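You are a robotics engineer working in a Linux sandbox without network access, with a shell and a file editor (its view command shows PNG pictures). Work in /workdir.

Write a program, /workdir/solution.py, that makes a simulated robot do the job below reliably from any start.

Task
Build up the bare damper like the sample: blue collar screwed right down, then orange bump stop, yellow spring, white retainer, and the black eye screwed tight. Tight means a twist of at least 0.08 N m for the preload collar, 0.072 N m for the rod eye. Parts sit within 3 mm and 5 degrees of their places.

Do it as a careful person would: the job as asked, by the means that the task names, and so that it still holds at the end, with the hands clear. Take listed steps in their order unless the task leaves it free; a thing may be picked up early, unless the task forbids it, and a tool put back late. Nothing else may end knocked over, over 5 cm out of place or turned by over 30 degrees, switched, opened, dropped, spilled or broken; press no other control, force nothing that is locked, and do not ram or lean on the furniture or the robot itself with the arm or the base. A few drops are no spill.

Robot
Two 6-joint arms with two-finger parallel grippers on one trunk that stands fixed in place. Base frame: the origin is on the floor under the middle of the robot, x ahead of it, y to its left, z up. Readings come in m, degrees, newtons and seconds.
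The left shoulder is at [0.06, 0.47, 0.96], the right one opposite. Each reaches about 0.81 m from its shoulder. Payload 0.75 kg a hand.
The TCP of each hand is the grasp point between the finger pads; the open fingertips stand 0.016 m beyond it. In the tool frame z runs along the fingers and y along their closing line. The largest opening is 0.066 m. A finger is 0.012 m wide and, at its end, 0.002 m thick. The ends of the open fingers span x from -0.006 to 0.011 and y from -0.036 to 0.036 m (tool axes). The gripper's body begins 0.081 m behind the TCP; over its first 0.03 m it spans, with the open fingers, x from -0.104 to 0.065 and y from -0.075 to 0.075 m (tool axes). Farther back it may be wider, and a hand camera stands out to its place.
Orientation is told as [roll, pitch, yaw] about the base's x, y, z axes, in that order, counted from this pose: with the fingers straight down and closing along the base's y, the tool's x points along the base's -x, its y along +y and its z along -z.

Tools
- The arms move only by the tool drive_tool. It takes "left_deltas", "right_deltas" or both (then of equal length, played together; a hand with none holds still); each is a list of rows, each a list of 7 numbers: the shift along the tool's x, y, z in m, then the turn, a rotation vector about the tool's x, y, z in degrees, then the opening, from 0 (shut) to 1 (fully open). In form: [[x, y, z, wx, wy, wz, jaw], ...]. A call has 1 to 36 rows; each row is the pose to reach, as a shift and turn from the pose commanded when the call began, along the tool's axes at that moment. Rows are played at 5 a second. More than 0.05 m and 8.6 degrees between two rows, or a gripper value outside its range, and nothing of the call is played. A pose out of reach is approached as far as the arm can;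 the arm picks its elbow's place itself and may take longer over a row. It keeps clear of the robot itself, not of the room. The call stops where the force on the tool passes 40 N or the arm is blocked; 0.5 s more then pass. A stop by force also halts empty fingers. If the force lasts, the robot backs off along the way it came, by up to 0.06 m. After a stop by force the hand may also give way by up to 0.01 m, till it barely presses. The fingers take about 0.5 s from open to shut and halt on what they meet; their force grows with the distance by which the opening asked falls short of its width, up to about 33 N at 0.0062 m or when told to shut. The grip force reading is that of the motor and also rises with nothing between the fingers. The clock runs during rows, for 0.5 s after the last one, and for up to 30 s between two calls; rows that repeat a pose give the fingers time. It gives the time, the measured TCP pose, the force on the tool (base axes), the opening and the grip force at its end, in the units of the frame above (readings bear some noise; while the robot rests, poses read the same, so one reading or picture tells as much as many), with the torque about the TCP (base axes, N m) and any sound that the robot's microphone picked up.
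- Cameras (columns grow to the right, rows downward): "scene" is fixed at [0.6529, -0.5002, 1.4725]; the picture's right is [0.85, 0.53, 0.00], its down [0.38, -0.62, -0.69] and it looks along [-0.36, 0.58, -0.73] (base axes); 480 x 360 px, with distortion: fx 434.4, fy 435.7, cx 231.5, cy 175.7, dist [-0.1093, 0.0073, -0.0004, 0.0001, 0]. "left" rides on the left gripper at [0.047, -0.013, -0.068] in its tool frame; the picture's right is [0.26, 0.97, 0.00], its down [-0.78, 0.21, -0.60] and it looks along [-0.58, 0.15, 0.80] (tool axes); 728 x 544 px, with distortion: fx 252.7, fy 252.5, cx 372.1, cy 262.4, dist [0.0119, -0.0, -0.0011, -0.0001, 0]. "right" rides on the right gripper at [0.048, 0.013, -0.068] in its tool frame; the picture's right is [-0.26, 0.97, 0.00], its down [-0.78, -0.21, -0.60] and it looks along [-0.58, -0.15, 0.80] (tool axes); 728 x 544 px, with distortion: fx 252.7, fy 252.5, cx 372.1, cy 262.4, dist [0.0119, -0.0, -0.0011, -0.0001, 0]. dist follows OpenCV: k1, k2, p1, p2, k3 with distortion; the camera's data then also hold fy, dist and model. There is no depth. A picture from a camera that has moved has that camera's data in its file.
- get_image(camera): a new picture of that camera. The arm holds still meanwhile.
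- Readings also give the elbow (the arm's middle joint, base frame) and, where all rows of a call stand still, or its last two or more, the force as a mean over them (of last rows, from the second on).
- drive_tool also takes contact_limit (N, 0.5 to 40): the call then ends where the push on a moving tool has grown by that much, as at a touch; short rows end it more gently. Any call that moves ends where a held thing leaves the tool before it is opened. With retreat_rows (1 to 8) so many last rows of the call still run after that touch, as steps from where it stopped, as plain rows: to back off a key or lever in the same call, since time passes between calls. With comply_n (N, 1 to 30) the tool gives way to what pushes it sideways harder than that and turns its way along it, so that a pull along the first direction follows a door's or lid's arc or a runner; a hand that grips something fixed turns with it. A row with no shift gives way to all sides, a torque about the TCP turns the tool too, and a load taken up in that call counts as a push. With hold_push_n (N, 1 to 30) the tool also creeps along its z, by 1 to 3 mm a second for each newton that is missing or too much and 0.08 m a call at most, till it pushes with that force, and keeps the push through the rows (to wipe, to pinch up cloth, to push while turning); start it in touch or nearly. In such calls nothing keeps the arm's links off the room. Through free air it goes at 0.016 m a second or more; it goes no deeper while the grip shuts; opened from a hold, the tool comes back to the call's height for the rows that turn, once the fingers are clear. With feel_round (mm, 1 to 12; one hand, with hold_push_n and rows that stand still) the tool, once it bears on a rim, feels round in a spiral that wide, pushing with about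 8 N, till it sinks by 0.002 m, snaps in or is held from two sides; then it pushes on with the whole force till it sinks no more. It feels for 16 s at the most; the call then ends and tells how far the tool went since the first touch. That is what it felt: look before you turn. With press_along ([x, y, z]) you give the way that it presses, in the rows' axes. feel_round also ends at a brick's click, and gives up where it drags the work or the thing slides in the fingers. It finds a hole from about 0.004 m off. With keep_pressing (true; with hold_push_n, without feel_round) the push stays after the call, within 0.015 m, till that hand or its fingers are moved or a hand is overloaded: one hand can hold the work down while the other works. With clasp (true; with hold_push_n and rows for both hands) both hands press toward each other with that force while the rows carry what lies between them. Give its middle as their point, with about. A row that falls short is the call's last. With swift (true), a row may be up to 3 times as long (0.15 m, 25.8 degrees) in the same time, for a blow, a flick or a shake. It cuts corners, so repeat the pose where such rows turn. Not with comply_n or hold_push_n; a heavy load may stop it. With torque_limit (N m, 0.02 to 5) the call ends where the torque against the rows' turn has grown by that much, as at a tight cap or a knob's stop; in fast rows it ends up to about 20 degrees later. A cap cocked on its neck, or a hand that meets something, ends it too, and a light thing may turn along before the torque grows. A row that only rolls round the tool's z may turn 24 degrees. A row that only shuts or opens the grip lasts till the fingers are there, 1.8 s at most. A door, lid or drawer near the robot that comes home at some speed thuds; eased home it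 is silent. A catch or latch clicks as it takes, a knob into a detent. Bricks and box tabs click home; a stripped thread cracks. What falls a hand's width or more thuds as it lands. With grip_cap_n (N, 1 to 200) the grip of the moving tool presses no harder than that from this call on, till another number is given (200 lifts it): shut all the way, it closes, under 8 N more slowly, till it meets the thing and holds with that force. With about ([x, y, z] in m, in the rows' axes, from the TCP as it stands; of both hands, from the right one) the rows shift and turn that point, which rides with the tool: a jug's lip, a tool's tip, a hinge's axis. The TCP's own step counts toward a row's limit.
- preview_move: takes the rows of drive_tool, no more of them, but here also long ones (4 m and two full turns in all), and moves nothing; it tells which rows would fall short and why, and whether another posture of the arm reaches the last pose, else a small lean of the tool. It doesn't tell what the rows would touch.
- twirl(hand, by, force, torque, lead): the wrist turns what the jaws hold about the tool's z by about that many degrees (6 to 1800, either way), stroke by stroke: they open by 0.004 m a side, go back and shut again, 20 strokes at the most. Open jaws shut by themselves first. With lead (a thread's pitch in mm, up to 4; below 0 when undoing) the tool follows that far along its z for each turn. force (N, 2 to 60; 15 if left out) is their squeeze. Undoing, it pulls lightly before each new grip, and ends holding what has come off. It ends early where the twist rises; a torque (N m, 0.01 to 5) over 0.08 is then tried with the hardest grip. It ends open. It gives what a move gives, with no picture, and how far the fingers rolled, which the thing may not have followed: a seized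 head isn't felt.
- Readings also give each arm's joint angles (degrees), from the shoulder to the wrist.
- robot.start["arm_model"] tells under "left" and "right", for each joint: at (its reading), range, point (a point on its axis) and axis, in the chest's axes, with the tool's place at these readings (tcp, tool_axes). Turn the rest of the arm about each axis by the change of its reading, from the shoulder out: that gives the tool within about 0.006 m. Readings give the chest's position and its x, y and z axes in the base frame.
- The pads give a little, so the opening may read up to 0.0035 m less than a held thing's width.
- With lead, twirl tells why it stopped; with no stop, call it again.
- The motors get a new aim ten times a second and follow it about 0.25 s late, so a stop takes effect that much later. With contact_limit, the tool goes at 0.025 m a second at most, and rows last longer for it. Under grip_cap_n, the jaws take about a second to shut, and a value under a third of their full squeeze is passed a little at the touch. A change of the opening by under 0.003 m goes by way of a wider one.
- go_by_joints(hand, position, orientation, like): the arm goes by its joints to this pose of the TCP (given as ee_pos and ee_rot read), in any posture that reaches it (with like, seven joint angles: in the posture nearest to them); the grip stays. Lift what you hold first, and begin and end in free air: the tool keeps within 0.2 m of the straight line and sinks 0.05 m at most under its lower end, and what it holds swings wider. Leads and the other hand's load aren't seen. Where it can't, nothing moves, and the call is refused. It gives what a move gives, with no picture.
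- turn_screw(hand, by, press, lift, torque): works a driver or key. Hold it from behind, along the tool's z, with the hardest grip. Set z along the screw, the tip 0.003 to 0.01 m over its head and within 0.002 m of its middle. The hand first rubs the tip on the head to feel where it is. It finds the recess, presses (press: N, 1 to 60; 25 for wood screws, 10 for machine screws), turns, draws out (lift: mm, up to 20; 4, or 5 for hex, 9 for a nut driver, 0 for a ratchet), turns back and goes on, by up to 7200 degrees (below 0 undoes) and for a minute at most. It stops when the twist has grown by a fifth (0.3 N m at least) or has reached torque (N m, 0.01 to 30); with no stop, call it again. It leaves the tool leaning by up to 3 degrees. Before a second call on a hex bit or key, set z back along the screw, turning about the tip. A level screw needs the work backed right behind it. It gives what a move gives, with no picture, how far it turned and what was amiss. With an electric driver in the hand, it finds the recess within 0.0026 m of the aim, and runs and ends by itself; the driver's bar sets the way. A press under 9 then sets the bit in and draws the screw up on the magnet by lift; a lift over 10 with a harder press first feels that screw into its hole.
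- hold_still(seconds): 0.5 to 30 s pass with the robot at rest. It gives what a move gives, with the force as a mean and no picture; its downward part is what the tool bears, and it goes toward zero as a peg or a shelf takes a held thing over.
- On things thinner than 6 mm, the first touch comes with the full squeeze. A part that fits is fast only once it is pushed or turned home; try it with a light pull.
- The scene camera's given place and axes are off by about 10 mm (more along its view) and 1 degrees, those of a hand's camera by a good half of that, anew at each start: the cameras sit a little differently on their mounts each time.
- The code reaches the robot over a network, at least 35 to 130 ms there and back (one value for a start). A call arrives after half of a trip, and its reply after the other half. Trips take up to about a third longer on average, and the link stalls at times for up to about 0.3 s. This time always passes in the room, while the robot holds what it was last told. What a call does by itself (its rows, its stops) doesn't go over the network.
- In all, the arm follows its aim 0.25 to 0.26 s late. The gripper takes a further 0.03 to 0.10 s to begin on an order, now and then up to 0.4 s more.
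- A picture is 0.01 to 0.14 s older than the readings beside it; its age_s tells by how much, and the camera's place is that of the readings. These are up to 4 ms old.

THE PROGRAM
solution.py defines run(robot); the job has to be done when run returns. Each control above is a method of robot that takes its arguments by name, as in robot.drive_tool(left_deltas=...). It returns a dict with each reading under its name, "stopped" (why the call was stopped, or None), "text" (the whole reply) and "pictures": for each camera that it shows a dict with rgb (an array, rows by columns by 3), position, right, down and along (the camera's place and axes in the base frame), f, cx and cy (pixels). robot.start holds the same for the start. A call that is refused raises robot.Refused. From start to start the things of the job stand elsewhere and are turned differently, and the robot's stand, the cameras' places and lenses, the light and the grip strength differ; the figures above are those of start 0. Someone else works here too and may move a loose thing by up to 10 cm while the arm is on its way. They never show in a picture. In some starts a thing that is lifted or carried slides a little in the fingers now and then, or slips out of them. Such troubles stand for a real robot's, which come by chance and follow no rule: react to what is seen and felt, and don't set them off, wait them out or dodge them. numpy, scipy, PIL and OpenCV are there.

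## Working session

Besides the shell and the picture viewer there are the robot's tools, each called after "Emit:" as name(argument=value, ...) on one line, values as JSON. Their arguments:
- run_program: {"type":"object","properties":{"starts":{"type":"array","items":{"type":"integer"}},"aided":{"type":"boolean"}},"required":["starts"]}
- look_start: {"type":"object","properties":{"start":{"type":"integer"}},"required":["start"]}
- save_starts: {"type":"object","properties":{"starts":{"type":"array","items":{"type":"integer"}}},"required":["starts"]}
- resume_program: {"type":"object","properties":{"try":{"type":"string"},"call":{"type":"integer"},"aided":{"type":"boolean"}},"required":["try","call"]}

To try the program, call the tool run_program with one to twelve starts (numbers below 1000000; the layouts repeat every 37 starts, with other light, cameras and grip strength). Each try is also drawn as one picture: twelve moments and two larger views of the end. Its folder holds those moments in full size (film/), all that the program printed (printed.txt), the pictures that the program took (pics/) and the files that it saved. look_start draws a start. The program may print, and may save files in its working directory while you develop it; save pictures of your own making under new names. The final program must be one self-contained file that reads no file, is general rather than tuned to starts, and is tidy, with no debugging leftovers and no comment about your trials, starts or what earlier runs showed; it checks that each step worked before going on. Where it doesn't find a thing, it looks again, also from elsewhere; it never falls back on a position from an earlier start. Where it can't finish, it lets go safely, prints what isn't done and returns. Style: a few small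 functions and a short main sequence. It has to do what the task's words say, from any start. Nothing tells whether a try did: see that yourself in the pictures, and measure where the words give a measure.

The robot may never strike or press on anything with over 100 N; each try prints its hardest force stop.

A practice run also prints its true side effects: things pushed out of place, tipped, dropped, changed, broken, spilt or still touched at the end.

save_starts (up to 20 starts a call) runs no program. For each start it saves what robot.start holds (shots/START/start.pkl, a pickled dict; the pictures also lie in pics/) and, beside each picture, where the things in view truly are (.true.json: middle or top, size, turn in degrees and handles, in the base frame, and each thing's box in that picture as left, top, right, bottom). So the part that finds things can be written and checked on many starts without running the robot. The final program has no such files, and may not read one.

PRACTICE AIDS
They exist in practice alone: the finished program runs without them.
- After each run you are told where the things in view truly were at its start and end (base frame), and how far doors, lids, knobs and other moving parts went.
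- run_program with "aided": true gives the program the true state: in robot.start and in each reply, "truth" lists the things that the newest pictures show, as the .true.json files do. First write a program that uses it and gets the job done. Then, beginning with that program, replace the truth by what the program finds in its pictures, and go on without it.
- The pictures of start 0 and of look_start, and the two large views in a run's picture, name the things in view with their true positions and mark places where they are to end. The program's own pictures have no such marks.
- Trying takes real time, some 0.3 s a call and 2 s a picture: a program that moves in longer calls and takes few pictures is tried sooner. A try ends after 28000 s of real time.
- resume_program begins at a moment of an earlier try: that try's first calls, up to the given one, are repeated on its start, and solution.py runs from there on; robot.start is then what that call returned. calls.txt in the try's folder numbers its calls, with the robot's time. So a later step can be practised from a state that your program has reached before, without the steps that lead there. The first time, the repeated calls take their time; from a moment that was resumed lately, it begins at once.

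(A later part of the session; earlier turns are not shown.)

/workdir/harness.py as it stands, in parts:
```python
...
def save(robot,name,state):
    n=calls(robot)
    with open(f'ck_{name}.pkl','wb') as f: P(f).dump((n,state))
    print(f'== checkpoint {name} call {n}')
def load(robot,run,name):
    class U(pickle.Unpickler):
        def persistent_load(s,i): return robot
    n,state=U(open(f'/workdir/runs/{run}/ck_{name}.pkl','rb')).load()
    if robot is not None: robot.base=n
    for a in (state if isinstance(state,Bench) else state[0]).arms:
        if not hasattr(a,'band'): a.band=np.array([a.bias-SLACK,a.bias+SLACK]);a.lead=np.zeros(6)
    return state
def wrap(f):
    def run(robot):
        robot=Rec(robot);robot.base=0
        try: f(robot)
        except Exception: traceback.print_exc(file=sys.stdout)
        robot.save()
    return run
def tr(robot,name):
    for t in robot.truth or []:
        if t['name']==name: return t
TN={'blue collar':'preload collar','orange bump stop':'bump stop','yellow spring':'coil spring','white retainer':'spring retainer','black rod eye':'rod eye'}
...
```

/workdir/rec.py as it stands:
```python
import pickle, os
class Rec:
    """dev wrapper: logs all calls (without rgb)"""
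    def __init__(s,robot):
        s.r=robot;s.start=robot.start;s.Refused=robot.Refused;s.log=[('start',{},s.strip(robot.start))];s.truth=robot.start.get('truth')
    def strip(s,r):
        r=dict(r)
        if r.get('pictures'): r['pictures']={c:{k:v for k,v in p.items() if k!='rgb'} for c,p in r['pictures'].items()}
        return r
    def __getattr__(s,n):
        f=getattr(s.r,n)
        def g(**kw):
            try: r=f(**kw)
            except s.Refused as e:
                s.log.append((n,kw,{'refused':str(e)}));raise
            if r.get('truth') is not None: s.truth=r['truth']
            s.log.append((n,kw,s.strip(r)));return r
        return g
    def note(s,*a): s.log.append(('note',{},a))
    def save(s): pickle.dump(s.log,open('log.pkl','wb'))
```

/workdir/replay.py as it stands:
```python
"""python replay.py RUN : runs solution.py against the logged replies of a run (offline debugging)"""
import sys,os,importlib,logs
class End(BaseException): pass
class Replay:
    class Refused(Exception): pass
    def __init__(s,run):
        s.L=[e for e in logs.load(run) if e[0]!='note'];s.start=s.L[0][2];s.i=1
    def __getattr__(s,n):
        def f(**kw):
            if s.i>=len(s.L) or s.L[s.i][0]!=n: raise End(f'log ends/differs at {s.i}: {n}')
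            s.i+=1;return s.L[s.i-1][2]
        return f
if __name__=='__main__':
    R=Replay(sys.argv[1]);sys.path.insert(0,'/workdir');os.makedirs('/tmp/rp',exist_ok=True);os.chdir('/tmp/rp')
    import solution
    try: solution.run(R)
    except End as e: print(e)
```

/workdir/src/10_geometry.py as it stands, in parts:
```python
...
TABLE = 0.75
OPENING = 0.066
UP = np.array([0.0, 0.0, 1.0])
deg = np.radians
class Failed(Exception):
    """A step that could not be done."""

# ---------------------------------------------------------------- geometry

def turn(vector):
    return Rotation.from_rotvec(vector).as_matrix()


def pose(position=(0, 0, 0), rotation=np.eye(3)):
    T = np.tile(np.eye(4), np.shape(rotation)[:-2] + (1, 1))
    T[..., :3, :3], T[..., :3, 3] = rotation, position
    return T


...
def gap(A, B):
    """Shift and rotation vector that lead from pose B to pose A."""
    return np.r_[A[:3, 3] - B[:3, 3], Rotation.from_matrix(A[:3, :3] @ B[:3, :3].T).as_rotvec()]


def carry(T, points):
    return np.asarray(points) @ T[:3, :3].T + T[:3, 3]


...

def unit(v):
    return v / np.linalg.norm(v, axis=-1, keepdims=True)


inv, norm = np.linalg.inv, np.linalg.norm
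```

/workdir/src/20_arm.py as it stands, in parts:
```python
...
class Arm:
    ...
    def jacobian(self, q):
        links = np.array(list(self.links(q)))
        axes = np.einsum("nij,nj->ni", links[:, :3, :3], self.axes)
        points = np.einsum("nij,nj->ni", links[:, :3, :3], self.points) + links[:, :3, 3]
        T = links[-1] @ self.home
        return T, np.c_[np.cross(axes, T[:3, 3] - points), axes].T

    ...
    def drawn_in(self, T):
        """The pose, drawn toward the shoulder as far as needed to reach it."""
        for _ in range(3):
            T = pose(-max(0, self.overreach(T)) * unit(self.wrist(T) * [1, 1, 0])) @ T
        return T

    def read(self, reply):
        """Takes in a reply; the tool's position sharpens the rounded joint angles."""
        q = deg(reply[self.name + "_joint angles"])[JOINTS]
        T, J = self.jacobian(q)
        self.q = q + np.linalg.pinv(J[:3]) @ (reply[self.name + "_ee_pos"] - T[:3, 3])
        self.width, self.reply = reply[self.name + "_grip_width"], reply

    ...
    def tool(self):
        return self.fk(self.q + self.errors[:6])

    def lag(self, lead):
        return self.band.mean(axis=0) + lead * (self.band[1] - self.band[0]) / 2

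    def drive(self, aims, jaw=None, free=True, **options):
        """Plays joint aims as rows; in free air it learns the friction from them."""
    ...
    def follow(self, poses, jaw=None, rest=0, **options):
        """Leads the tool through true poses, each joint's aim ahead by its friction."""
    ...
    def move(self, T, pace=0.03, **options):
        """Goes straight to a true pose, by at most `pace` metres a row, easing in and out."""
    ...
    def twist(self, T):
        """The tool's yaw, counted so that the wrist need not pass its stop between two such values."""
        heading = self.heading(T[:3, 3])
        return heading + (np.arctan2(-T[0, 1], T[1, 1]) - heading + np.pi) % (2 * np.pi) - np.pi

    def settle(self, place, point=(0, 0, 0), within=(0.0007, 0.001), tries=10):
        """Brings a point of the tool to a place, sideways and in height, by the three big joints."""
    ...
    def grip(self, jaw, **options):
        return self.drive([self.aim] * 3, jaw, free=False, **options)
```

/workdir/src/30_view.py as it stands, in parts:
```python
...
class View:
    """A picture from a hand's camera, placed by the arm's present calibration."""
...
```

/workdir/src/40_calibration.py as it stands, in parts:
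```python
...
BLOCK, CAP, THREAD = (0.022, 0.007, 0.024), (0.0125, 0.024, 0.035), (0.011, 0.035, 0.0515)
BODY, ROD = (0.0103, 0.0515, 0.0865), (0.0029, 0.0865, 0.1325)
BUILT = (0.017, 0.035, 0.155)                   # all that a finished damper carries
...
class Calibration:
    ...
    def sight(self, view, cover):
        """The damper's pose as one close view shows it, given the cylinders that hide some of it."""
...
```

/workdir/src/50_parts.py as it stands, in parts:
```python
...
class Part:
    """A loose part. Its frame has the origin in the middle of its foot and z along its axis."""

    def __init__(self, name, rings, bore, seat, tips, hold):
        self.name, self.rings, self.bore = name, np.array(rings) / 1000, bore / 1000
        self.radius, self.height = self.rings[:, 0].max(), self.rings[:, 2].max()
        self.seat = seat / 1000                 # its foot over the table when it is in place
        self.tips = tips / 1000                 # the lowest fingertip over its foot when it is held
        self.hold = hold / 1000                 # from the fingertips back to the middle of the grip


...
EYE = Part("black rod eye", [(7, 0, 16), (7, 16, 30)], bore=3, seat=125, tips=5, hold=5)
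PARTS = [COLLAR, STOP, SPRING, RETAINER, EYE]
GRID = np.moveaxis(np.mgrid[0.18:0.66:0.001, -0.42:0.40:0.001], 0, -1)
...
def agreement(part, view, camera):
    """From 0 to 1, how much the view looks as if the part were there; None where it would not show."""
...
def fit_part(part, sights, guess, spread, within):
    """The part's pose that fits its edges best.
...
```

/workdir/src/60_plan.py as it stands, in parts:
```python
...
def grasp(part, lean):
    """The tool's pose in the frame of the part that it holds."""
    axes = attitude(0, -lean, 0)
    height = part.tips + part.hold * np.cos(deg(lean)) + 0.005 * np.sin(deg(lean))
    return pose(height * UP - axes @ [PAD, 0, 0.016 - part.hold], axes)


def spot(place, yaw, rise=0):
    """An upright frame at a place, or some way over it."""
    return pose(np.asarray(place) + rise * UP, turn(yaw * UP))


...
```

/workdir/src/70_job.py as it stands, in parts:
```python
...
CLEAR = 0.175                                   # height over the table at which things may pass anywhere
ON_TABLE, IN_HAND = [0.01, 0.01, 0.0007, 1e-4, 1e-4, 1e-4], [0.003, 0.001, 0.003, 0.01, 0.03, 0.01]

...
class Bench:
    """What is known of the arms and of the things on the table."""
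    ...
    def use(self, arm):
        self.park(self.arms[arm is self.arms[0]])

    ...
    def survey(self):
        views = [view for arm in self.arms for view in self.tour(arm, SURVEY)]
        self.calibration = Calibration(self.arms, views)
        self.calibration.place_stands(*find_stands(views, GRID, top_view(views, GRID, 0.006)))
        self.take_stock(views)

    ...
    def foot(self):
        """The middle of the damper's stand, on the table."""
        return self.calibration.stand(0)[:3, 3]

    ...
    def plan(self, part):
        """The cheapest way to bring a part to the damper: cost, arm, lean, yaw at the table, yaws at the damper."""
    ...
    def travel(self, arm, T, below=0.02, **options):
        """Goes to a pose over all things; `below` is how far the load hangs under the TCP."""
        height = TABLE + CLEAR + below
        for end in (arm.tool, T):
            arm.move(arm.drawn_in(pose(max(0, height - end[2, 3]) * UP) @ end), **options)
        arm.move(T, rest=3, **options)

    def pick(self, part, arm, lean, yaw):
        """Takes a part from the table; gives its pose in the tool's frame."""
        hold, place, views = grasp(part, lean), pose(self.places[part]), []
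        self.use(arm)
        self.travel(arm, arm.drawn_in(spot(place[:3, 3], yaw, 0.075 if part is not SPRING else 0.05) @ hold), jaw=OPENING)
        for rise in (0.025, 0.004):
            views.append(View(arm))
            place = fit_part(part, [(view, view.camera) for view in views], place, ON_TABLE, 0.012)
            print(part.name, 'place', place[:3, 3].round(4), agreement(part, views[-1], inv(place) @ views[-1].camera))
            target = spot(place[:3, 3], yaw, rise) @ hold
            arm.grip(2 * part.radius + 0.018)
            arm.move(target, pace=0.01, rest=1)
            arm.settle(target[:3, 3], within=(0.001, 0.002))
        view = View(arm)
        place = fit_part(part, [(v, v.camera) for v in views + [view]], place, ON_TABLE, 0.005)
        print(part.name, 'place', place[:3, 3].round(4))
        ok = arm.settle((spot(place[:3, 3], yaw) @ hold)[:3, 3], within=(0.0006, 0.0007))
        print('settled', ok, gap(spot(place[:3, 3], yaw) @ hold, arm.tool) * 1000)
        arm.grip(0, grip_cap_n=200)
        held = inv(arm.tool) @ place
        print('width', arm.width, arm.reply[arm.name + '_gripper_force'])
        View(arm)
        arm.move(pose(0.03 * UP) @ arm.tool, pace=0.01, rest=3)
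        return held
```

```bash
cd /workdir
python - <<'E'
import json,glob,collections
S=collections.defaultdict(set)
for f in glob.glob('/workdir/shots/*/pics/*.true.json'):
    for t in json.load(open(f))['things']:
        if t['name'] in('bump stop','coil spring','spring retainer','preload collar','rod eye'): S[t['name']].add((tuple(t['size']),t['tilt'],tuple(t['foot_top_z'])))
print(dict(S))
E
cat > src/70_hold.py <<'E'


# ---------------------------------------------------------------- a part in the hand

IN_HAND = [0.003, 0.0007, 0.003, 0.01, 0.03, 0.01]
PECKS = [(0, 0), (-1, 0), (1, 0), (0, 0), (-2, 0), (0, 1), (0, -1), (2, 0), (-3, 0), (-1.5, 1.2), (-1.5, -1.2),
         (1.5, 1.2), (1.5, -1.2), (3, 0), (-4, 0), (4, 0)]      # mm, away from the camera and across
PITCH, TWIST = 0.001, 0.16                      # of both threads; the torque that ends a stroke


class Hold:
    """A part between the fingers of an arm, and the work on the damper with it."""

    def __init__(self, arm, part, seat, yaws):
        self.arm, self.part, self.seat, self.yaws = arm, part, seat, yaws
        self.foot, self.yaw = None, yaws[len(yaws) // 2]

    @property
    def place(self):
        return self.arm.tool @ self.seat

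    @property
    def height(self):
        return self.place[2, 3] - self.foot[2]

    def at(self, height, yaw=None, aside=(0, 0)):
        """The tool's pose for the part on the damper's axis."""
        return spot(self.foot, self.yaw if yaw is None else yaw, height) @ pose((*aside, 0)) @ inv(self.seat)

    def feel(self):
        if abs(self.arm.width - self.part.width) > 0.004:
            raise Lost(f"the {self.part.name} is not in the fingers")

    def look(self, calibration):
        """Follows any slide of the part in the fingers, and finds the damper's axis at the part's height."""
        self.feel()
        view = View(self.arm)
        seen = fit_part(self.part, [(view, view.mount)], self.seat, IN_HAND, 0.008)
        ray = unit(self.seat[:3, 3] - view.mount[:3, 3])
        slide = seen[:3, 3] - self.seat[:3, 3]
        print('  in hand', (gap(seen, self.seat) * 1000).round(1), 'across', (norm(np.cross(slide, ray)) * 1000).round(1), 'along', (slide @ ray * 1000).round(1))
        if norm(np.cross(slide, ray)) > 0.001:
            self.seat = seen
        if calibration:
            height = self.place[2, 3] - TABLE
            stand = calibration.sight(view, [(self.part.radius, height, height + self.part.height)])
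            self.foot = carry(stand, (height - 0.012) * UP) - (height - 0.012) * UP
            print('  sight', ((self.foot - calibration.stand(0)[:3, 3]) * 1000).round(1))

    def lower(self, height, pace=0.004, **options):
        self.arm.move(self.at(height), pace, rest=2, **options)
        self.feel()

    def peck(self, top, aside):
        """Lines the part up just over a height and lets the shoulder alone lower it; True if it goes on."""
        arm, point = self.arm, self.seat[:3, 3]
        T, J = arm.jacobian(arm.q + arm.errors[:6])
        way = J[:3, 1] + np.cross(J[3:, 1], T[:3, :3] @ point)
        entry = carry(self.at(top, aside=aside), point)
        arm.settle(entry + 0.005 * way / way[2], point, within=(0.0006, 0.002), tries=6)
        before = self.place[:3, 3]
        arm.lead[1:3] = 1, 0
        aim = np.r_[arm.aim[0], (arm.q + arm.lag(arm.lead))[1:3], arm.aim[3:]]
        for depth in (0.004, 0.003, 0.003):
            aim[1] += (top - depth - self.height) / way[2] if depth == 0.004 else -depth / way[2]
            arm.drive([(arm.aim + aim) / 2] + [aim] * 3, free=False)
            print('  peck', aside, ((before - self.foot) @ turn(self.yaw * UP) * 1000).round(1), ((self.place[:3, 3] - self.foot) @ turn(self.yaw * UP) * 1000).round(1), arm.reply[arm.name + '_ft_force'])
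            if self.height < top - self.part.lead_in:
                return True
        return False

    def slip_over(self, top, calibration):
        """Brings the part's hole over what ends at that height, and feels for it in a growing pattern."""
        for count, aside in enumerate(PECKS):
            self.lower(top + 0.011, free=count == 0)
            if count % 4 == 0:
                self.look(calibration)
            if self.peck(top, np.array(aside) / 1000):
                return
        self.lower(top + 0.011, free=False)
        raise Failed(f"the {self.part.name} does not go on")

    def swing(self, yaw, height, **options):
        """Turns the hand about the damper's axis."""
        start, last = self.height, self.yaw + (yaw_of(self.place) - self.yaw + np.pi) % (2 * np.pi) - np.pi
        steps = np.linspace(0, 1, int(abs(yaw - last) / deg(7.5)) + 2)[1:]
        self.yaw = yaw
        return self.arm.follow([self.at(start + (height - start) * min(1, 3 * s), last + s * (yaw - last))
                                for s in steps], **options)

    def screw(self):
        """Turns the part stroke by stroke until two strokes in a row meet the thread's end."""
        arm, height, stops = self.arm, self.height, 0
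        self.swing(self.yaws[-1], height - 0.001, free=False)
        for stroke in range(int(8 * 2 * np.pi / (self.yaws[-1] - self.yaws[0]))):
            stopped = self.swing(self.yaws[0], self.height - (0.003 if stroke < 2 else 0.001), free=False, torque_limit=TWIST)["stopped"]
            print('  stroke', stroke, ((self.place[:3, 3] - self.foot) * 1000).round(1), round(np.degrees(yaw_of(self.place))), arm.width, (stopped or '')[:40], TRUTH(self.part))
            stops = stops + 1 if stopped and "torque" in stopped else 0
            arm.grip(2 * self.part.radius + 0.012)
            if stops == 2:
                return
            height = max(self.part.seat, height - PITCH * (self.yaws[-1] - self.yaws[0]) / (2 * np.pi))
            self.swing(self.yaws[-1], height - self.part.deeper)
            arm.settle(self.foot + (height - self.part.deeper) * UP, self.seat[:3, 3], within=(0.002, 0.003), tries=4)
            arm.grip(0)
            self.feel()
        raise Failed(f"the {self.part.name} does not get tight")
E
git mv 2>/dev/null; mv src/70_job.py src/80_job.py; python - <<'E'
s=open('/workdir/src/10_geometry.py').read()
s=s.replace('''# ---------------------------------------------------------------- geometry
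''','''class Lost(Failed):
    """A part is not where it was."""


# ---------------------------------------------------------------- geometry
''')
s=s.replace('''def unit(v):''','''def yaw_of(T):
    return np.arctan2(-T[0, 1], T[1, 1])


def unit(v):''')
open('/workdir/src/10_geometry.py','w').write(s)
s=open('/workdir/src/20_arm.py').read()
s=s.replace("np.arctan2(-T[0, 1], T[1, 1])","yaw_of(T)")
s=s.replace("return self.drive([self.aim] * 3, jaw, free=False, **options)","return self.drive([self.aim] * 2, jaw, free=False, **options)")
open('/workdir/src/20_arm.py','w').write(s)
s=open('/workdir/src/40_calibration.py').read()
s=s.replace("(0.0029, 0.0865, 0.1325)","(0.0029, 0.0865, 0.1335)")
open('/workdir/src/40_calibration.py','w').write(s)
s=open('/workdir/src/50_parts.py').read()
a=s.index('    def __init__(self, name, rings');b=s.index('PARTS = [')
s=s[:a]+'''    def __init__(self, name, rings, bore, seat, tips, hold, lead_in=2.5, deeper=0):
        self.name, self.rings, self.bore = name, np.array(rings) / 1000, bore / 1000
        self.radius, self.height = self.rings[:, 0].max(), self.rings[:, 2].max()
        self.width = 2 * self.radius - 0.001    # what the opening reads when it is held
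        self.seat = seat / 1000                 # its foot over the table when it is in place
        self.tips = tips / 1000                 # the lowest fingertip over its foot when it is picked up
        self.hold = hold / 1000                 # from the fingertips back to the middle of the grip
        self.lead_in = lead_in / 1000           # sunk this far, it has found the rod
        self.deeper = deeper / 1000             # how much lower it is gripped for turning


COLLAR = Part("blue collar", [(16.4, 0, 9)], bore=11.3, seat=36.7, tips=1.5, hold=3.5, deeper=3)
STOP = Part("orange bump stop", [(7.8, 0, 12)], bore=2.9, seat=86.5, tips=2.5, hold=4.5)
SPRING = Part("yellow spring", [(14.5, 0, 74)], bore=12, seat=45.7, tips=48, hold=10)
RETAINER = Part("white retainer", [(11.5, 0, 5), (15.5, 5, 9)], bore=3.2, seat=114.7, tips=2, hold=3.5)
EYE = Part("black rod eye", [(7, 0, 16), (7, 16, 30)], bore=3, seat=125, tips=5, hold=5, lead_in=1.5)
'''+s[b:]
open('/workdir/src/50_parts.py','w').write(s)
s=open('/workdir/src/80_job.py').read()
s=s.replace("ON_TABLE, IN_HAND = [0.01, 0.01, 0.0007, 1e-4, 1e-4, 1e-4], [0.003, 0.001, 0.003, 0.01, 0.03, 0.01]","ON_TABLE = [0.01, 0.01, 0.001, 1e-4, 1e-4, 1e-4]")
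a=s.index('    def pick(')
s=s[:a]+'''    def pick(self, part):
        """Goes down on a part, looking at it on the way, and lifts it."""
        cost, arm, lean, yaw, yaws = self.plan(part)
        print(part.name, 'plan', round(cost, 2), arm.name, lean, round(np.degrees(yaw)), np.degrees([yaws[0], yaws[-1]]).round())
        hold, place, views = grasp(part, lean), pose(self.places[part]), []
        self.use(arm)
        self.travel(arm, arm.drawn_in(spot(place[:3, 3], yaw, 0.05 if part is SPRING else 0.075) @ hold), jaw=OPENING)
        for rise, within in ((0.028, 0.012), (0.007, 0.008), (0, 0.005)):
            views.append(View(arm))
            place = fit_part(part, [(view, view.camera) for view in views], place, ON_TABLE, within)
            match = agreement(part, views[-1], inv(place) @ views[-1].camera) or 0
            print('  place', (place[:3, 3] * 1000).round(1), round(match, 2), TRUTH(part))
            if match < 0.4:
                raise Lost(f"the {part.name} is not where it was")
            target = spot(place[:3, 3], yaw, rise) @ hold
            if rise:
                arm.move(target, pace=0.008, rest=2, jaw=2 * part.radius + 0.018)
            arm.settle(target[:3, 3], within=(0.002, 0.004) if rise else (0.0008, 0.001))
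        arm.grip(0)
        print('  grip', (gap(target, arm.tool) * 1000).round(1), arm.width)
        seat = inv(arm.tool) @ spot(place[:3, 3], yaw)
        seat[1, 3] = 0
        held = Hold(arm, part, seat, yaws)
        held.feel()
        arm.move(pose(0.03 * UP) @ arm.tool, pace=0.008, rest=3)
        held.look(None)
        return held

    def mount(self, held):
        """Carries a part to the damper and leads it down the rod."""
        part, held.foot = held.part, self.foot
        self.travel(held.arm, held.at(ROD[2] + 0.02), below=inv(held.seat)[2, 3])
        for top in {COLLAR: [BODY[2]], SPRING: [BODY[2] + STOP.height]}.get(part, [ROD[2]]):
            held.slip_over(top, self.calibration)
        goal = part.seat + (0.003 if part in (COLLAR, EYE) else 0)
        held.lower(goal, free=False)
        print('  down', ((held.place[:3, 3] - held.foot) * 1000).round(1), held.arm.reply[held.arm.name + '_ft_force'], TRUTH(part))

    def install(self, part):
        held = self.pick(part)
        CHECK('picked', part, (self, held))
        self.finish(held)

    def finish(self, held):
        part, arm = held.part, held.arm
        self.mount(held)
        CHECK('down', part, (self, held))
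        View(arm)
        if part in (COLLAR, EYE):
            held.screw()
        arm.grip(2 * part.radius + 0.02)
        View(arm)
        arm.move(arm.drawn_in(pose((TABLE + CLEAR + 0.02 - arm.tool[2, 3]) * UP) @ arm.tool), pace=0.015, rest=3)
        View(arm)
        print('  done', TRUTH(part))
        self.mounted.append(part)
        self.places.pop(part)
        self.calibration.covers[0].append((part.radius, part.seat, part.seat + part.height))
        CHECK('done', part, self)
'''
open('/workdir/src/80_job.py','w').write(s)
s=open('/workdir/harness.py').read()
s=s.replace("robot=Rec(robot);robot.base=0\n","""robot=Rec(robot);robot.base=0
        lib.TRUTH=lambda part:(lambda t:t and f"T{t['centre']} y{t['yaw']:.0f} t{t['tilt']} f{t['foot_top_z'][0]}")(tr(robot,TN[part.name]))
        lib.CHECK=lambda n,part,state:save(robot,n+'_'+part.name.split()[-1],state)
""")
open('/workdir/harness.py','w').write(s)
E
cat > solution.py <<'E'
import sys
sys.path.insert(0,'/workdir')
from harness import *
@wrap
def run(robot):
    b=Bench(robot)
    b.survey()
    print(b.calibration.stands,{p.name:v for p,v in b.places.items()})
    save(robot,'survey',b)
    for part in PARTS[1:] if SKIP else PARTS: b.install(part)
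SKIP=0
E
python replay.py 010_start0
```

```text
{'bump stop': {((0.016, 0.016, 0.012), 0, (0.75, 0.762))}, 'coil spring': {((0.029, 0.029, 0.074), 0, (0.75, 0.824))}, 'spring retainer': {((0.031, 0.031, 0.009), 0, (0.75, 0.759))}, 'preload collar': {((0.033, 0.033, 0.009), 0, (0.75, 0.759))}, 'rod eye': {((0.014, 0.014, 0.03), 0, (0.75, 0.78))}}
[[ 0.473 -0.002  0.786]
 [ 0.612 -0.106  0.784]] {'blue collar': array([0.38 , 0.055, 0.75 ]), 'orange bump stop': array([0.312, 0.023, 0.75 ]), 'yellow spring': array([0.351, 0.154, 0.75 ]), 'white retainer': array([ 0.519, -0.142,  0.75 ]), 'black rod eye': array([ 0.411, -0.049,  0.75 ])}
== checkpoint survey call 34
blue collar plan 0.87 right 25 59 [ -7. 103.]
  place [379.   55.1 751.4] 1.0 T[0.384, 0.054, 0.754] y-77 t0 f0.75
  place [379.1  55.1 751.2] 1.0 T[0.384, 0.054, 0.754] y-77 t0 f0.75
  place [379.3  55.3 750.7] 1.0 T[0.384, 0.054, 0.754] y-77 t0 f0.75
  grip [-0.4 -0.9 -0.6  2.6  6.   0.1] 0.033
log ends/differs at 49: drive_tool
```

```bash
cd /workdir; ls; wc -l src/*.py; cat solution.py; cat harness.py; cat lib.py
```

```text
__pycache__
ba.py
cal.pkl
dev.py
fitstand.py
harness.py
kin.py
lib.py
logs.py
montage.py
off.py
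pics
rec.py
replay.py
runs
sfm.py
shots
solution.py
src
start0
survey.pkl
survey_x.pkl
t_cal.py
t_dims.py
t_epi.py
t_epi2.py
t_ext.py
t_find.py
t_finger.py
t_lag.py
t_lag2.py
t_log.py
t_ortho.py
t_plan.py
t_sight.py
t_survey.py
t_tau.py
t_tmp.py
view
   63 src/10_geometry.py
  169 src/20_arm.py
  154 src/30_view.py
  165 src/40_calibration.py
  159 src/50_parts.py
   77 src/60_plan.py
  107 src/70_hold.py
  146 src/80_job.py
 1040 total
import sys
sys.path.insert(0,'/workdir')
from harness import *
@wrap
def run(robot):
    b=Bench(robot)
    b.survey()
    print(b.calibration.stands,{p.name:v for p,v in b.places.items()})
    save(robot,'survey',b)
    for part in PARTS[1:] if SKIP else PARTS: b.install(part)
SKIP=0
"""dev harness: checkpoints for resume_program"""
import pickle,glob,os,sys,traceback,time
import lib
from lib import *
from rec import Rec
def getpart(n): return [p for p in PARTS if p.name==n][0]
Part.__reduce__=lambda s:(getpart,(s.name,))
class P(pickle.Pickler):
    def persistent_id(s,o): return 'robot' if isinstance(o,Rec) else None
def calls(robot): return robot.base+len([e for e in robot.log if e[0] not in('note','start') and 'refused' not in e[2]])
def save(robot,name,state):
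    n=calls(robot)
    with open(f'ck_{name}.pkl','wb') as f: P(f).dump((n,state))
    print(f'== checkpoint {name} call {n}')
def load(robot,run,name):
    class U(pickle.Unpickler):
        def persistent_load(s,i): return robot
    n,state=U(open(f'/workdir/runs/{run}/ck_{name}.pkl','rb')).load()
    if robot is not None: robot.base=n
    for a in (state if isinstance(state,Bench) else state[0]).arms:
        if not hasattr(a,'band'): a.band=np.array([a.bias-SLACK,a.bias+SLACK]);a.lead=np.zeros(6)
    return state
def wrap(f):
    def run(robot):
        robot=Rec(robot);robot.base=0
        lib.TRUTH=lambda part:(lambda t:t and f"T{t['centre']} y{t['yaw']:.0f} t{t['tilt']} f{t['foot_top_z'][0]}")(tr(robot,TN[part.name]))
        lib.CHECK=lambda n,part,state:save(robot,n+'_'+part.name.split()[-1],state)
        try: f(robot)
        except Exception: traceback.print_exc(file=sys.stdout)
        robot.save()
    return run
def tr(robot,name):
    for t in robot.truth or []:
        if t['name']==name: return t
TN={'blue collar':'preload collar','orange bump stop':'bump stop','yellow spring':'coil spring','white retainer':'spring retainer','black rod eye':'rod eye'}
def tell(robot,part,label=''):
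    t=tr(robot,TN[part.name])
    print('  TRUTH',label,part.name,t and {k:t[k] for k in('centre','yaw','tilt','foot_top_z')})
_drive=Arm.drive
def drive(s,aims,*a,**k):
    q0,a0=s.q.copy(),s.aim.copy()
    r=_drive(s,aims,*a,**k)
    if isinstance(s.robot,Rec): s.robot.note('drive',s.name,a0,np.array(aims),q0,s.q.copy(),s.band.copy())
    return r
Arm.drive=drive
import glob
for _f in sorted(glob.glob('/workdir/src/*.py')): exec(compile(open(_f).read(),_f,'exec'))
np.set_printoptions(precision=3,suppress=True,linewidth=200)
```

```bash
cd /workdir; cat src/10_geometry.py src/20_arm.py src/30_view.py
```

```text
"""Builds up the bare damper: collar, bump stop, spring, retainer and rod eye."""
import itertools

import cv2
import numpy as np
from scipy import ndimage
from scipy.optimize import least_squares, minimize
from scipy.spatial.transform import Rotation

TABLE = 0.75
OPENING = 0.066
UP = np.array([0.0, 0.0, 1.0])
deg = np.radians


class Failed(Exception):
    """A step that could not be done."""


class Lost(Failed):
    """A part is not where it was."""


# ---------------------------------------------------------------- geometry

def turn(vector):
    return Rotation.from_rotvec(vector).as_matrix()


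def pose(position=(0, 0, 0), rotation=np.eye(3)):
    T = np.tile(np.eye(4), np.shape(rotation)[:-2] + (1, 1))
    T[..., :3, :3], T[..., :3, 3] = rotation, position
    return T


def step(six):
    """The pose for a shift and a rotation vector."""
    return pose(six[:3], turn(six[3:]))


def gap(A, B):
    """Shift and rotation vector that lead from pose B to pose A."""
    return np.r_[A[:3, 3] - B[:3, 3], Rotation.from_matrix(A[:3, :3] @ B[:3, :3].T).as_rotvec()]


def carry(T, points):
    return np.asarray(points) @ T[:3, :3].T + T[:3, 3]


def attitude(roll, pitch, yaw):
    """Tool axes for angles in degrees, counted as the robot counts them."""
    return Rotation.from_euler("xyz", [roll, pitch, yaw], degrees=True).as_matrix() * [-1, 1, -1]


def yaw_of(T):
    return np.arctan2(-T[0, 1], T[1, 1])


def unit(v):
    return v / np.linalg.norm(v, axis=-1, keepdims=True)


inv, norm = np.linalg.inv, np.linalg.norm


# ---------------------------------------------------------------- arms

JOINTS = [0, 1, 3, 4, 5, 6]
SLACK = deg([0.12, 0.8, 0.35, 0.15, 0.2, 0.2])  # about how far a joint's aim must lead before it moves
TRUST = np.array([0.7, 1, 0.4, 0.4, 0.4, 0.4])  # how much one reading tells of that
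NUDGE = deg([0.03, 0.1, 0.08])                  # least change of aim for a joint that sticks


class Arm:
    """One arm: kinematics, the errors found in its readings, and friction-aware motion."""

    def __init__(self, robot, name):
        self.robot, self.name, self.side = robot, name, 1 if name == "left" else -1
        start = robot.start
        model = start["arm_model"][name]
        chest = pose(start["chest position"], np.array(start["chest axes"]).T)
        self.zero, self.limits = deg(model["at"])[JOINTS], deg(model["range"])[JOINTS]
        self.points = carry(chest, model["point"])[JOINTS]
        self.axes = unit(np.array(model["axis"])[JOINTS] @ chest[:3, :3].T)
        self.home = chest @ pose(model["tcp"], Rotation.from_matrix(np.array(model["tool_axes"]).T).as_matrix())
        self.errors = np.zeros(12)              # six joint offsets, then the camera's seat
        self.band = np.array([-SLACK, SLACK])   # aim minus reading at which a joint gives way, back and forth
        self.lead = np.zeros(6)                 # where in that band the aim lies, from -1 to 1
        self.outline = None
        self.read(start)
        self.aim, self.jaw = self.q.copy(), min(self.width, OPENING)

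    def links(self, q):
        T = np.eye(4)
        for i in range(6):
            R = turn(np.multiply.outer(q[..., i] - self.zero[i], self.axes[i]))
            T = T @ pose(self.points[i] - R @ self.points[i], R)
            yield T

    def fk(self, q):
        return list(self.links(q))[-1] @ self.home

    def jacobian(self, q):
        links = np.array(list(self.links(q)))
        axes = np.einsum("nij,nj->ni", links[:, :3, :3], self.axes)
        points = np.einsum("nij,nj->ni", links[:, :3, :3], self.points) + links[:, :3, 3]
        T = links[-1] @ self.home
        return T, np.c_[np.cross(axes, T[:3, 3] - points), axes].T

    def ik(self, T, seed):
        """The joint readings at which the tool truly has pose T."""
        q = seed + self.errors[:6]
        for _ in range(40):
            now, J = self.jacobian(q)
            error = gap(T, now)
            if abs(error).max() < 1e-5:
                break
            change = np.linalg.solve(J.T @ J + 1e-6 * np.eye(6), J.T @ error)
            q = q + change * min(1, 0.3 / abs(change).max())
            q[2] = max(q[2], deg(18))
        return q - self.errors[:6]

    def wrist(self, T):
        """The wrist's offset from the shoulder at a tool pose."""
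        return T[:3, 3] - T[:3, 2] * norm(self.home[:3, 3] - self.points[4]) - self.points[1]

    def heading(self, place):
        return np.arctan2(*(place - self.points[1])[1::-1])

    def overreach(self, T):
        """By how much a tool pose lies too far out, for a bent elbow and a shoulder short of its stop."""
        upper, fore = self.points[2] - self.points[1], norm(self.points[4] - self.points[2])
        lowest = np.arccos(upper[2] / norm(upper)) + self.limits[1, 1] + self.errors[1] - self.zero[1] - deg(2.5)
        out, up = norm(upper) * np.array([np.sin(lowest), np.cos(lowest)])
        wrist = self.wrist(T)
        beyond = norm(wrist[:2]) - out - np.sqrt(max(0, fore ** 2 - min(0, wrist[2] - up) ** 2))
        return max(beyond, norm(wrist) - 0.985 * (norm(upper) + fore))

    def drawn_in(self, T):
        """The pose, drawn toward the shoulder as far as needed to reach it."""
        for _ in range(3):
            T = pose(-max(0, self.overreach(T)) * unit(self.wrist(T) * [1, 1, 0])) @ T
        return T

    def read(self, reply):
        """Takes in a reply; the tool's position sharpens the rounded joint angles."""
        q = deg(reply[self.name + "_joint angles"])[JOINTS]
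        T, J = self.jacobian(q)
        self.q = q + np.linalg.pinv(J[:3]) @ (reply[self.name + "_ee_pos"] - T[:3, 3])
        self.width, self.reply = reply[self.name + "_grip_width"], reply

    @property
    def tool(self):
        return self.fk(self.q + self.errors[:6])

    def lag(self, lead):
        return self.band.mean(axis=0) + lead * (self.band[1] - self.band[0]) / 2

    def drive(self, aims, jaw=None, free=True, **options):
        """Plays joint aims as rows; in free air it learns the friction from them."""
        self.jaw = self.jaw if jaw is None else float(np.clip(jaw, 0, OPENING))
        steps = inv(self.fk(self.aim)) @ self.fk(np.array(aims))
        turns = Rotation.from_matrix(steps[:, :3, :3]).as_rotvec(degrees=True)
        rows = np.c_[steps[:, :3, 3], turns, np.full(len(aims), self.jaw / OPENING)]
        before = self.q
        self.read(self.robot.drive_tool(**{self.name + "_deltas": rows.tolist()}, **options))
        self.aim = aims[-1].copy()
        if self.reply["stopped"] or "hold_push_n" in options:
            self.aim = self.q.copy()
        elif free:
            for edge, way in zip(self.band, (-1, 1)):
                miss = self.aim - self.q - edge
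                slid = (way * self.lead > 0.99) & (way * (self.q - before) > deg(0.08))
                edge += TRUST * miss * (slid | (way * miss > 0))
            self.band = self.lag(0) + np.outer((-1, 1), np.maximum(self.lag(1) - self.lag(0), SLACK / 2))
        return self.reply

    def follow(self, poses, jaw=None, rest=0, **options):
        """Leads the tool through true poses, each joint's aim ahead by its friction."""
        q, last, rows = self.q, self.aim, []
        for T in poses:
            previous, q = q, self.ik(T, q)
            self.lead = np.clip(self.lead + 4 * (q - previous) / SLACK, -1, 1)
            aim = q + self.lag(self.lead)
            size = gap(self.fk(aim), self.fk(last))
            count = int(max(norm(size[:3]) / 0.045, norm(size[3:]) / deg(8))) + 1
            rows += list(np.linspace(last, aim, count + 1)[1:])
            last = aim
        rows += [last] * rest
        for i in range(0, len(rows), 36):
            if self.drive(rows[i:i + 36], jaw, **options)["stopped"]:
                break
        return self.reply

    def move(self, T, pace=0.03, **options):
        """Goes straight to a true pose, by at most `pace` metres a row, easing in and out."""
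        start = self.tool
        spin = self.twist(T) - self.twist(start)
        way = gap(pose(T[:3, 3], turn(-spin * UP) @ T[:3, :3]), start)
        count = int(1.5 * max(norm(way[:3]) / pace, np.hypot(spin, norm(way[3:])) / deg(8))) + 1
        poses = [pose(start[:3, 3] + s * way[:3], turn(s * spin * UP) @ turn(s * way[3:]) @ start[:3, :3])
                 for s in (1 - np.cos(np.linspace(0, np.pi, count + 1)[1:])) / 2]
        return self.follow([self.drawn_in(T) for T in poses[:-1]] + poses[-1:], **options)

    def twist(self, T):
        """The tool's yaw, counted so that the wrist need not pass its stop between two such values."""
        heading = self.heading(T[:3, 3])
        return heading + (yaw_of(T) - heading + np.pi) % (2 * np.pi) - np.pi

    def settle(self, place, point=(0, 0, 0), within=(0.0007, 0.001), tries=10):
        """Brings a point of the tool to a place, sideways and in height, by the three big joints."""
        for _ in range(tries):
            T, J = self.jacobian(self.q + self.errors[:6])
            error = place - carry(T, point)
            if norm(error[:2]) < within[0] and abs(error[2]) < within[1]:
                return True
            J = J[:3, :3] + np.cross(J[3:, :3].T, T[:3, :3] @ point).T
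            change = np.zeros(6)
            for joints in ([0, 2], [0, 1, 2]):
                change[joints] = np.linalg.lstsq((J.T * [1, 1, within[0] / within[1] * 0.5])[joints].T,
                                                 error * [1, 1, within[0] / within[1] * 0.5])[0]
                if abs(error - J @ change[:3])[2] < 0.8 * within[1]:
                    break
            needed = norm(J[:2] * change[:3], axis=0) / within[0] + abs(J[2] * change[:3]) / within[1] > 0.35
            way, aim = np.sign(change[:3]) * needed, self.aim.copy()
            self.lead[:3] = np.where(needed, way, self.lead[:3])
            aim[:3] += way * np.maximum(way * (self.q + change + self.lag(self.lead) - aim)[:3], NUDGE)
            self.drive([aim] * 3)
        return False

    def grip(self, jaw, **options):
        return self.drive([self.aim] * 2, jaw, free=False, **options)


# ---------------------------------------------------------------- pictures

# Finger outline as the hand's camera sees it (mm, tool axes, y from the pad): outer edge, tip, back edge.
FINGER = np.array([[17.5, 13.2, -20], [9.4, -0.2, 16], [7, -0.2, 16], [-1.1, -0.2, 16], [-15.5, 3.8, -25]]) / 1000


class View:
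    """A picture from a hand's camera, placed by the arm's present calibration."""

    def __init__(self, arm, picture=None):
        picture = picture or arm.robot.get_image(camera=arm.name)["pictures"][arm.name]
        axes = Rotation.from_matrix(np.array([picture["right"], picture["down"], picture["along"]]).T)
        self.arm, self.q, self.width = arm, arm.q, arm.width
        self.seat = inv(arm.fk(arm.q)) @ pose(picture["position"], axes.as_matrix())
        self.focus, self.centre = np.array([picture["f"], picture["fy"]]), np.array([picture["cx"], picture["cy"]])
        self.dist = np.array(picture["dist"], float)
        self.rgb = np.array(picture["rgb"], np.uint8)
        upper = self.rgb[:self.rgb.shape[0] // 2:2, ::2].reshape(-1, 3)
        self.white = np.median(upper[upper[:, 2] >= np.percentile(upper[:, 2], 60)], axis=0).astype(np.float32)

    @property
    def colour(self):
        return self.rgb / self.white

    @property
    def linear(self):
        """Proportional to the light, so that blur does not shift edges."""
        return cv2.LUT(self.rgb, (np.arange(256, dtype=np.float32)[:, None, None] / self.white) ** 2.2)

    @property
    def tool(self):
        return self.arm.fk(self.q + self.arm.errors[:6])

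    @property
    def mount(self):
        return self.seat @ step(self.arm.errors[6:])

    @property
    def camera(self):
        return self.tool @ self.mount

    def pixels(self, points, camera=None):
        """Where points show; `camera` is the camera's pose in their frame (the base frame if left out)."""
        p = carry(inv(self.camera if camera is None else camera), points)
        x, y = np.moveaxis(p[..., :2] / np.maximum(p[..., 2:], 0.004), -1, 0)
        k1, k2, p1, p2, _ = self.dist
        r2 = np.minimum(x * x + y * y, 4)
        radial = 1 + k1 * r2 + k2 * r2 * r2
        bend = np.stack([2 * p1 * x * y + p2 * (r2 + 2 * x * x), p1 * (r2 + 2 * y * y) + 2 * p2 * x * y], -1)
        return (np.stack([x, y], -1) * radial[..., None] + bend * (r2 < 4)[..., None]) * self.focus + self.centre

    def rays(self, pixels):
        """Unit rays, in the camera's axes, through pixels."""
        flat = cv2.undistortPoints(((pixels - self.centre) / self.focus).reshape(-1, 1, 2), np.eye(3), self.dist)
        return unit(np.c_[flat[:, 0], np.ones(len(flat))])

    def free(self):
        """True where no finger covers the picture."""
        mask = np.ones(self.rgb.shape[:2], np.uint8)
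        tip = np.array([[x, y, 0.0165] for x in (-0.002, 0.009) for y in (-0.0005, 0.002)])
        far = np.array([[x, y, -0.02] for x in (-0.015, 0.02) for y in (0, 0.014)])
        for side in (1, -1):
            near, back = (self.pixels((p + [0, self.width / 2, 0]) * [1, side, 1], self.mount) for p in (tip, far))
            hull = cv2.convexHull(np.r_[near, near + 10 * (back - near)].round().astype(np.int32))
            cv2.fillConvexPoly(mask, hull, 0)
        return cv2.erode(mask, np.ones((3, 3))) > 0


def sample(image, pixels, outside=np.nan):
    """Interpolated values of an image at an array of pixels."""
    flat = np.asarray(pixels, np.float32).reshape(pixels.shape[0], -1, 2)
    values = cv2.remap(np.asarray(image, np.float32), flat, None, cv2.INTER_LINEAR, borderValue=(outside,) * 4)
    return values.reshape(pixels.shape[:-1] + image.shape[2:])


def top_view(views, grid, height):
    """The median colour, over the views, of a grid of places at one height over the table."""
    points, layers = np.dstack([grid, np.full(grid.shape[:2], TABLE + height)]), []
    for view in views:
        layer = sample(np.where(view.free()[..., None], view.colour, np.nan), view.pixels(points))
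        layer[norm(points - view.camera[:3, 3], axis=-1) > 0.5] = np.nan
        layers.append(layer)
    layers = np.sort(layers, axis=0)
    count = np.isfinite(layers).sum(axis=0, keepdims=True)
    return np.nan_to_num(np.take_along_axis(layers, count // 2 % len(views), axis=0)[0])


def circle(radius, height, angles):
    """Points and tangents of a level circle."""
    c, s = np.cos(angles), np.sin(angles)
    return np.c_[radius * c, radius * s, height + 0 * c, -s, c, 0 * c]


def segment(a, b, count):
    """Points and tangents of a straight edge, its ends left out."""
    return np.c_[np.linspace(a, b, count + 2)[1:-1], np.tile(unit(np.subtract(b, a)), (count, 1))]


def flanks(radius, low, high, eye, count):
    """The two outlines of an upright cylinder; seen from the eye, each runs with the cylinder on its left."""
    edges = []
    for side in (1, -1):
        angle = np.arctan2(eye[1], eye[0]) + side * np.arccos(min(1, radius / norm(eye[:2])))
        x, y = radius * np.cos(angle), radius * np.sin(angle)
        edges.append(segment(*[(x, y, low), (x, y, high)][::side], count))
    return np.vstack(edges)


def hidden(points, eye, cylinders):
    """True for points that one of the upright cylinders (radius, low, high) hides from the eye."""
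    way, covered = eye - points, np.zeros(len(points), bool)
    nearest = -(points[:, :2] * way[:, :2]).sum(1) / (way[:, :2] ** 2).sum(1)
    for radius, low, high in cylinders:
        first, last = np.clip(np.sort([(z - points[:, 2]) / way[:, 2] for z in (low, high)], axis=0), 0, 1)
        closest = points[:, :2] + way[:, :2] * np.clip(nearest, first, last)[:, None]
        covered |= (last - first > 0.002) & (norm(closest, axis=1) < radius - 0.0002)
    return covered


def edge_pixels(view, camera, edges):
    """The pixels of edge points and the normals there, which point to the edge's left."""
    pixels = view.pixels(edges[:, :3], camera)
    along = unit(view.pixels(edges[:, :3] + 1e-4 * edges[:, 3:], camera) - pixels + 1e-9)
    return pixels, along[:, ::-1] * [1, -1]


def find_edges(view, camera, edges, reach, image, free):
    """Seeks the strongest edge across each model edge. Gives rows of point, pixel, normal and weight."""
    pixels, normals = edge_pixels(view, camera, edges)
    along = normals[:, ::-1] * [-1, 1]
    offsets = np.arange(-reach - 1.5, reach + 1.6, 0.25)
    probes = pixels[:, None] + offsets[:, None] * normals[:, None]
    profile = np.mean([sample(image, probes + k * along[:, None], 0) for k in (-1, 0, 1)], axis=0)
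    slope = 4 * ndimage.gaussian_filter1d(profile, 2.5, axis=1, order=1)
    slope = norm(slope, axis=2) / 3 ** 0.5 if slope.ndim == 3 else slope
    peaks = (slope[:, 1:-1] >= slope[:, :-2]) & (slope[:, 1:-1] > slope[:, 2:])
    best = (peaks * slope[:, 1:-1] * np.exp(-(offsets[1:-1] / reach) ** 2)).argmax(axis=1) + 1
    a, b, c = (slope[np.arange(len(best)), best + k] for k in (-1, 0, 1))
    shift = offsets[best] + 0.125 * (a - c) / np.minimum(a - 2 * b + c, -1e-9)
    found = pixels + shift[:, None] * normals
    good = (b > 0.012) & (abs(shift) < reach) & (np.minimum(sample(free, found, 0), sample(free, pixels, 0)) > 0.99)
    return np.c_[edges[:, :3], found, normals, np.minimum(b / 0.08, 1)][good]


def misfit(view, camera, found):
    """How far, in pixels, the model's edge points lie across the edges that were found for them."""
    return ((view.pixels(found[:, :3], camera) - found[:, 3:5]) * found[:, 5:7]).sum(axis=1)


def soften(residuals, scale):
    """Residuals whose squares grow ever more slowly beyond `scale`."""
    return np.sign(residuals) * np.sqrt(np.log1p((residuals / scale) ** 2))
```

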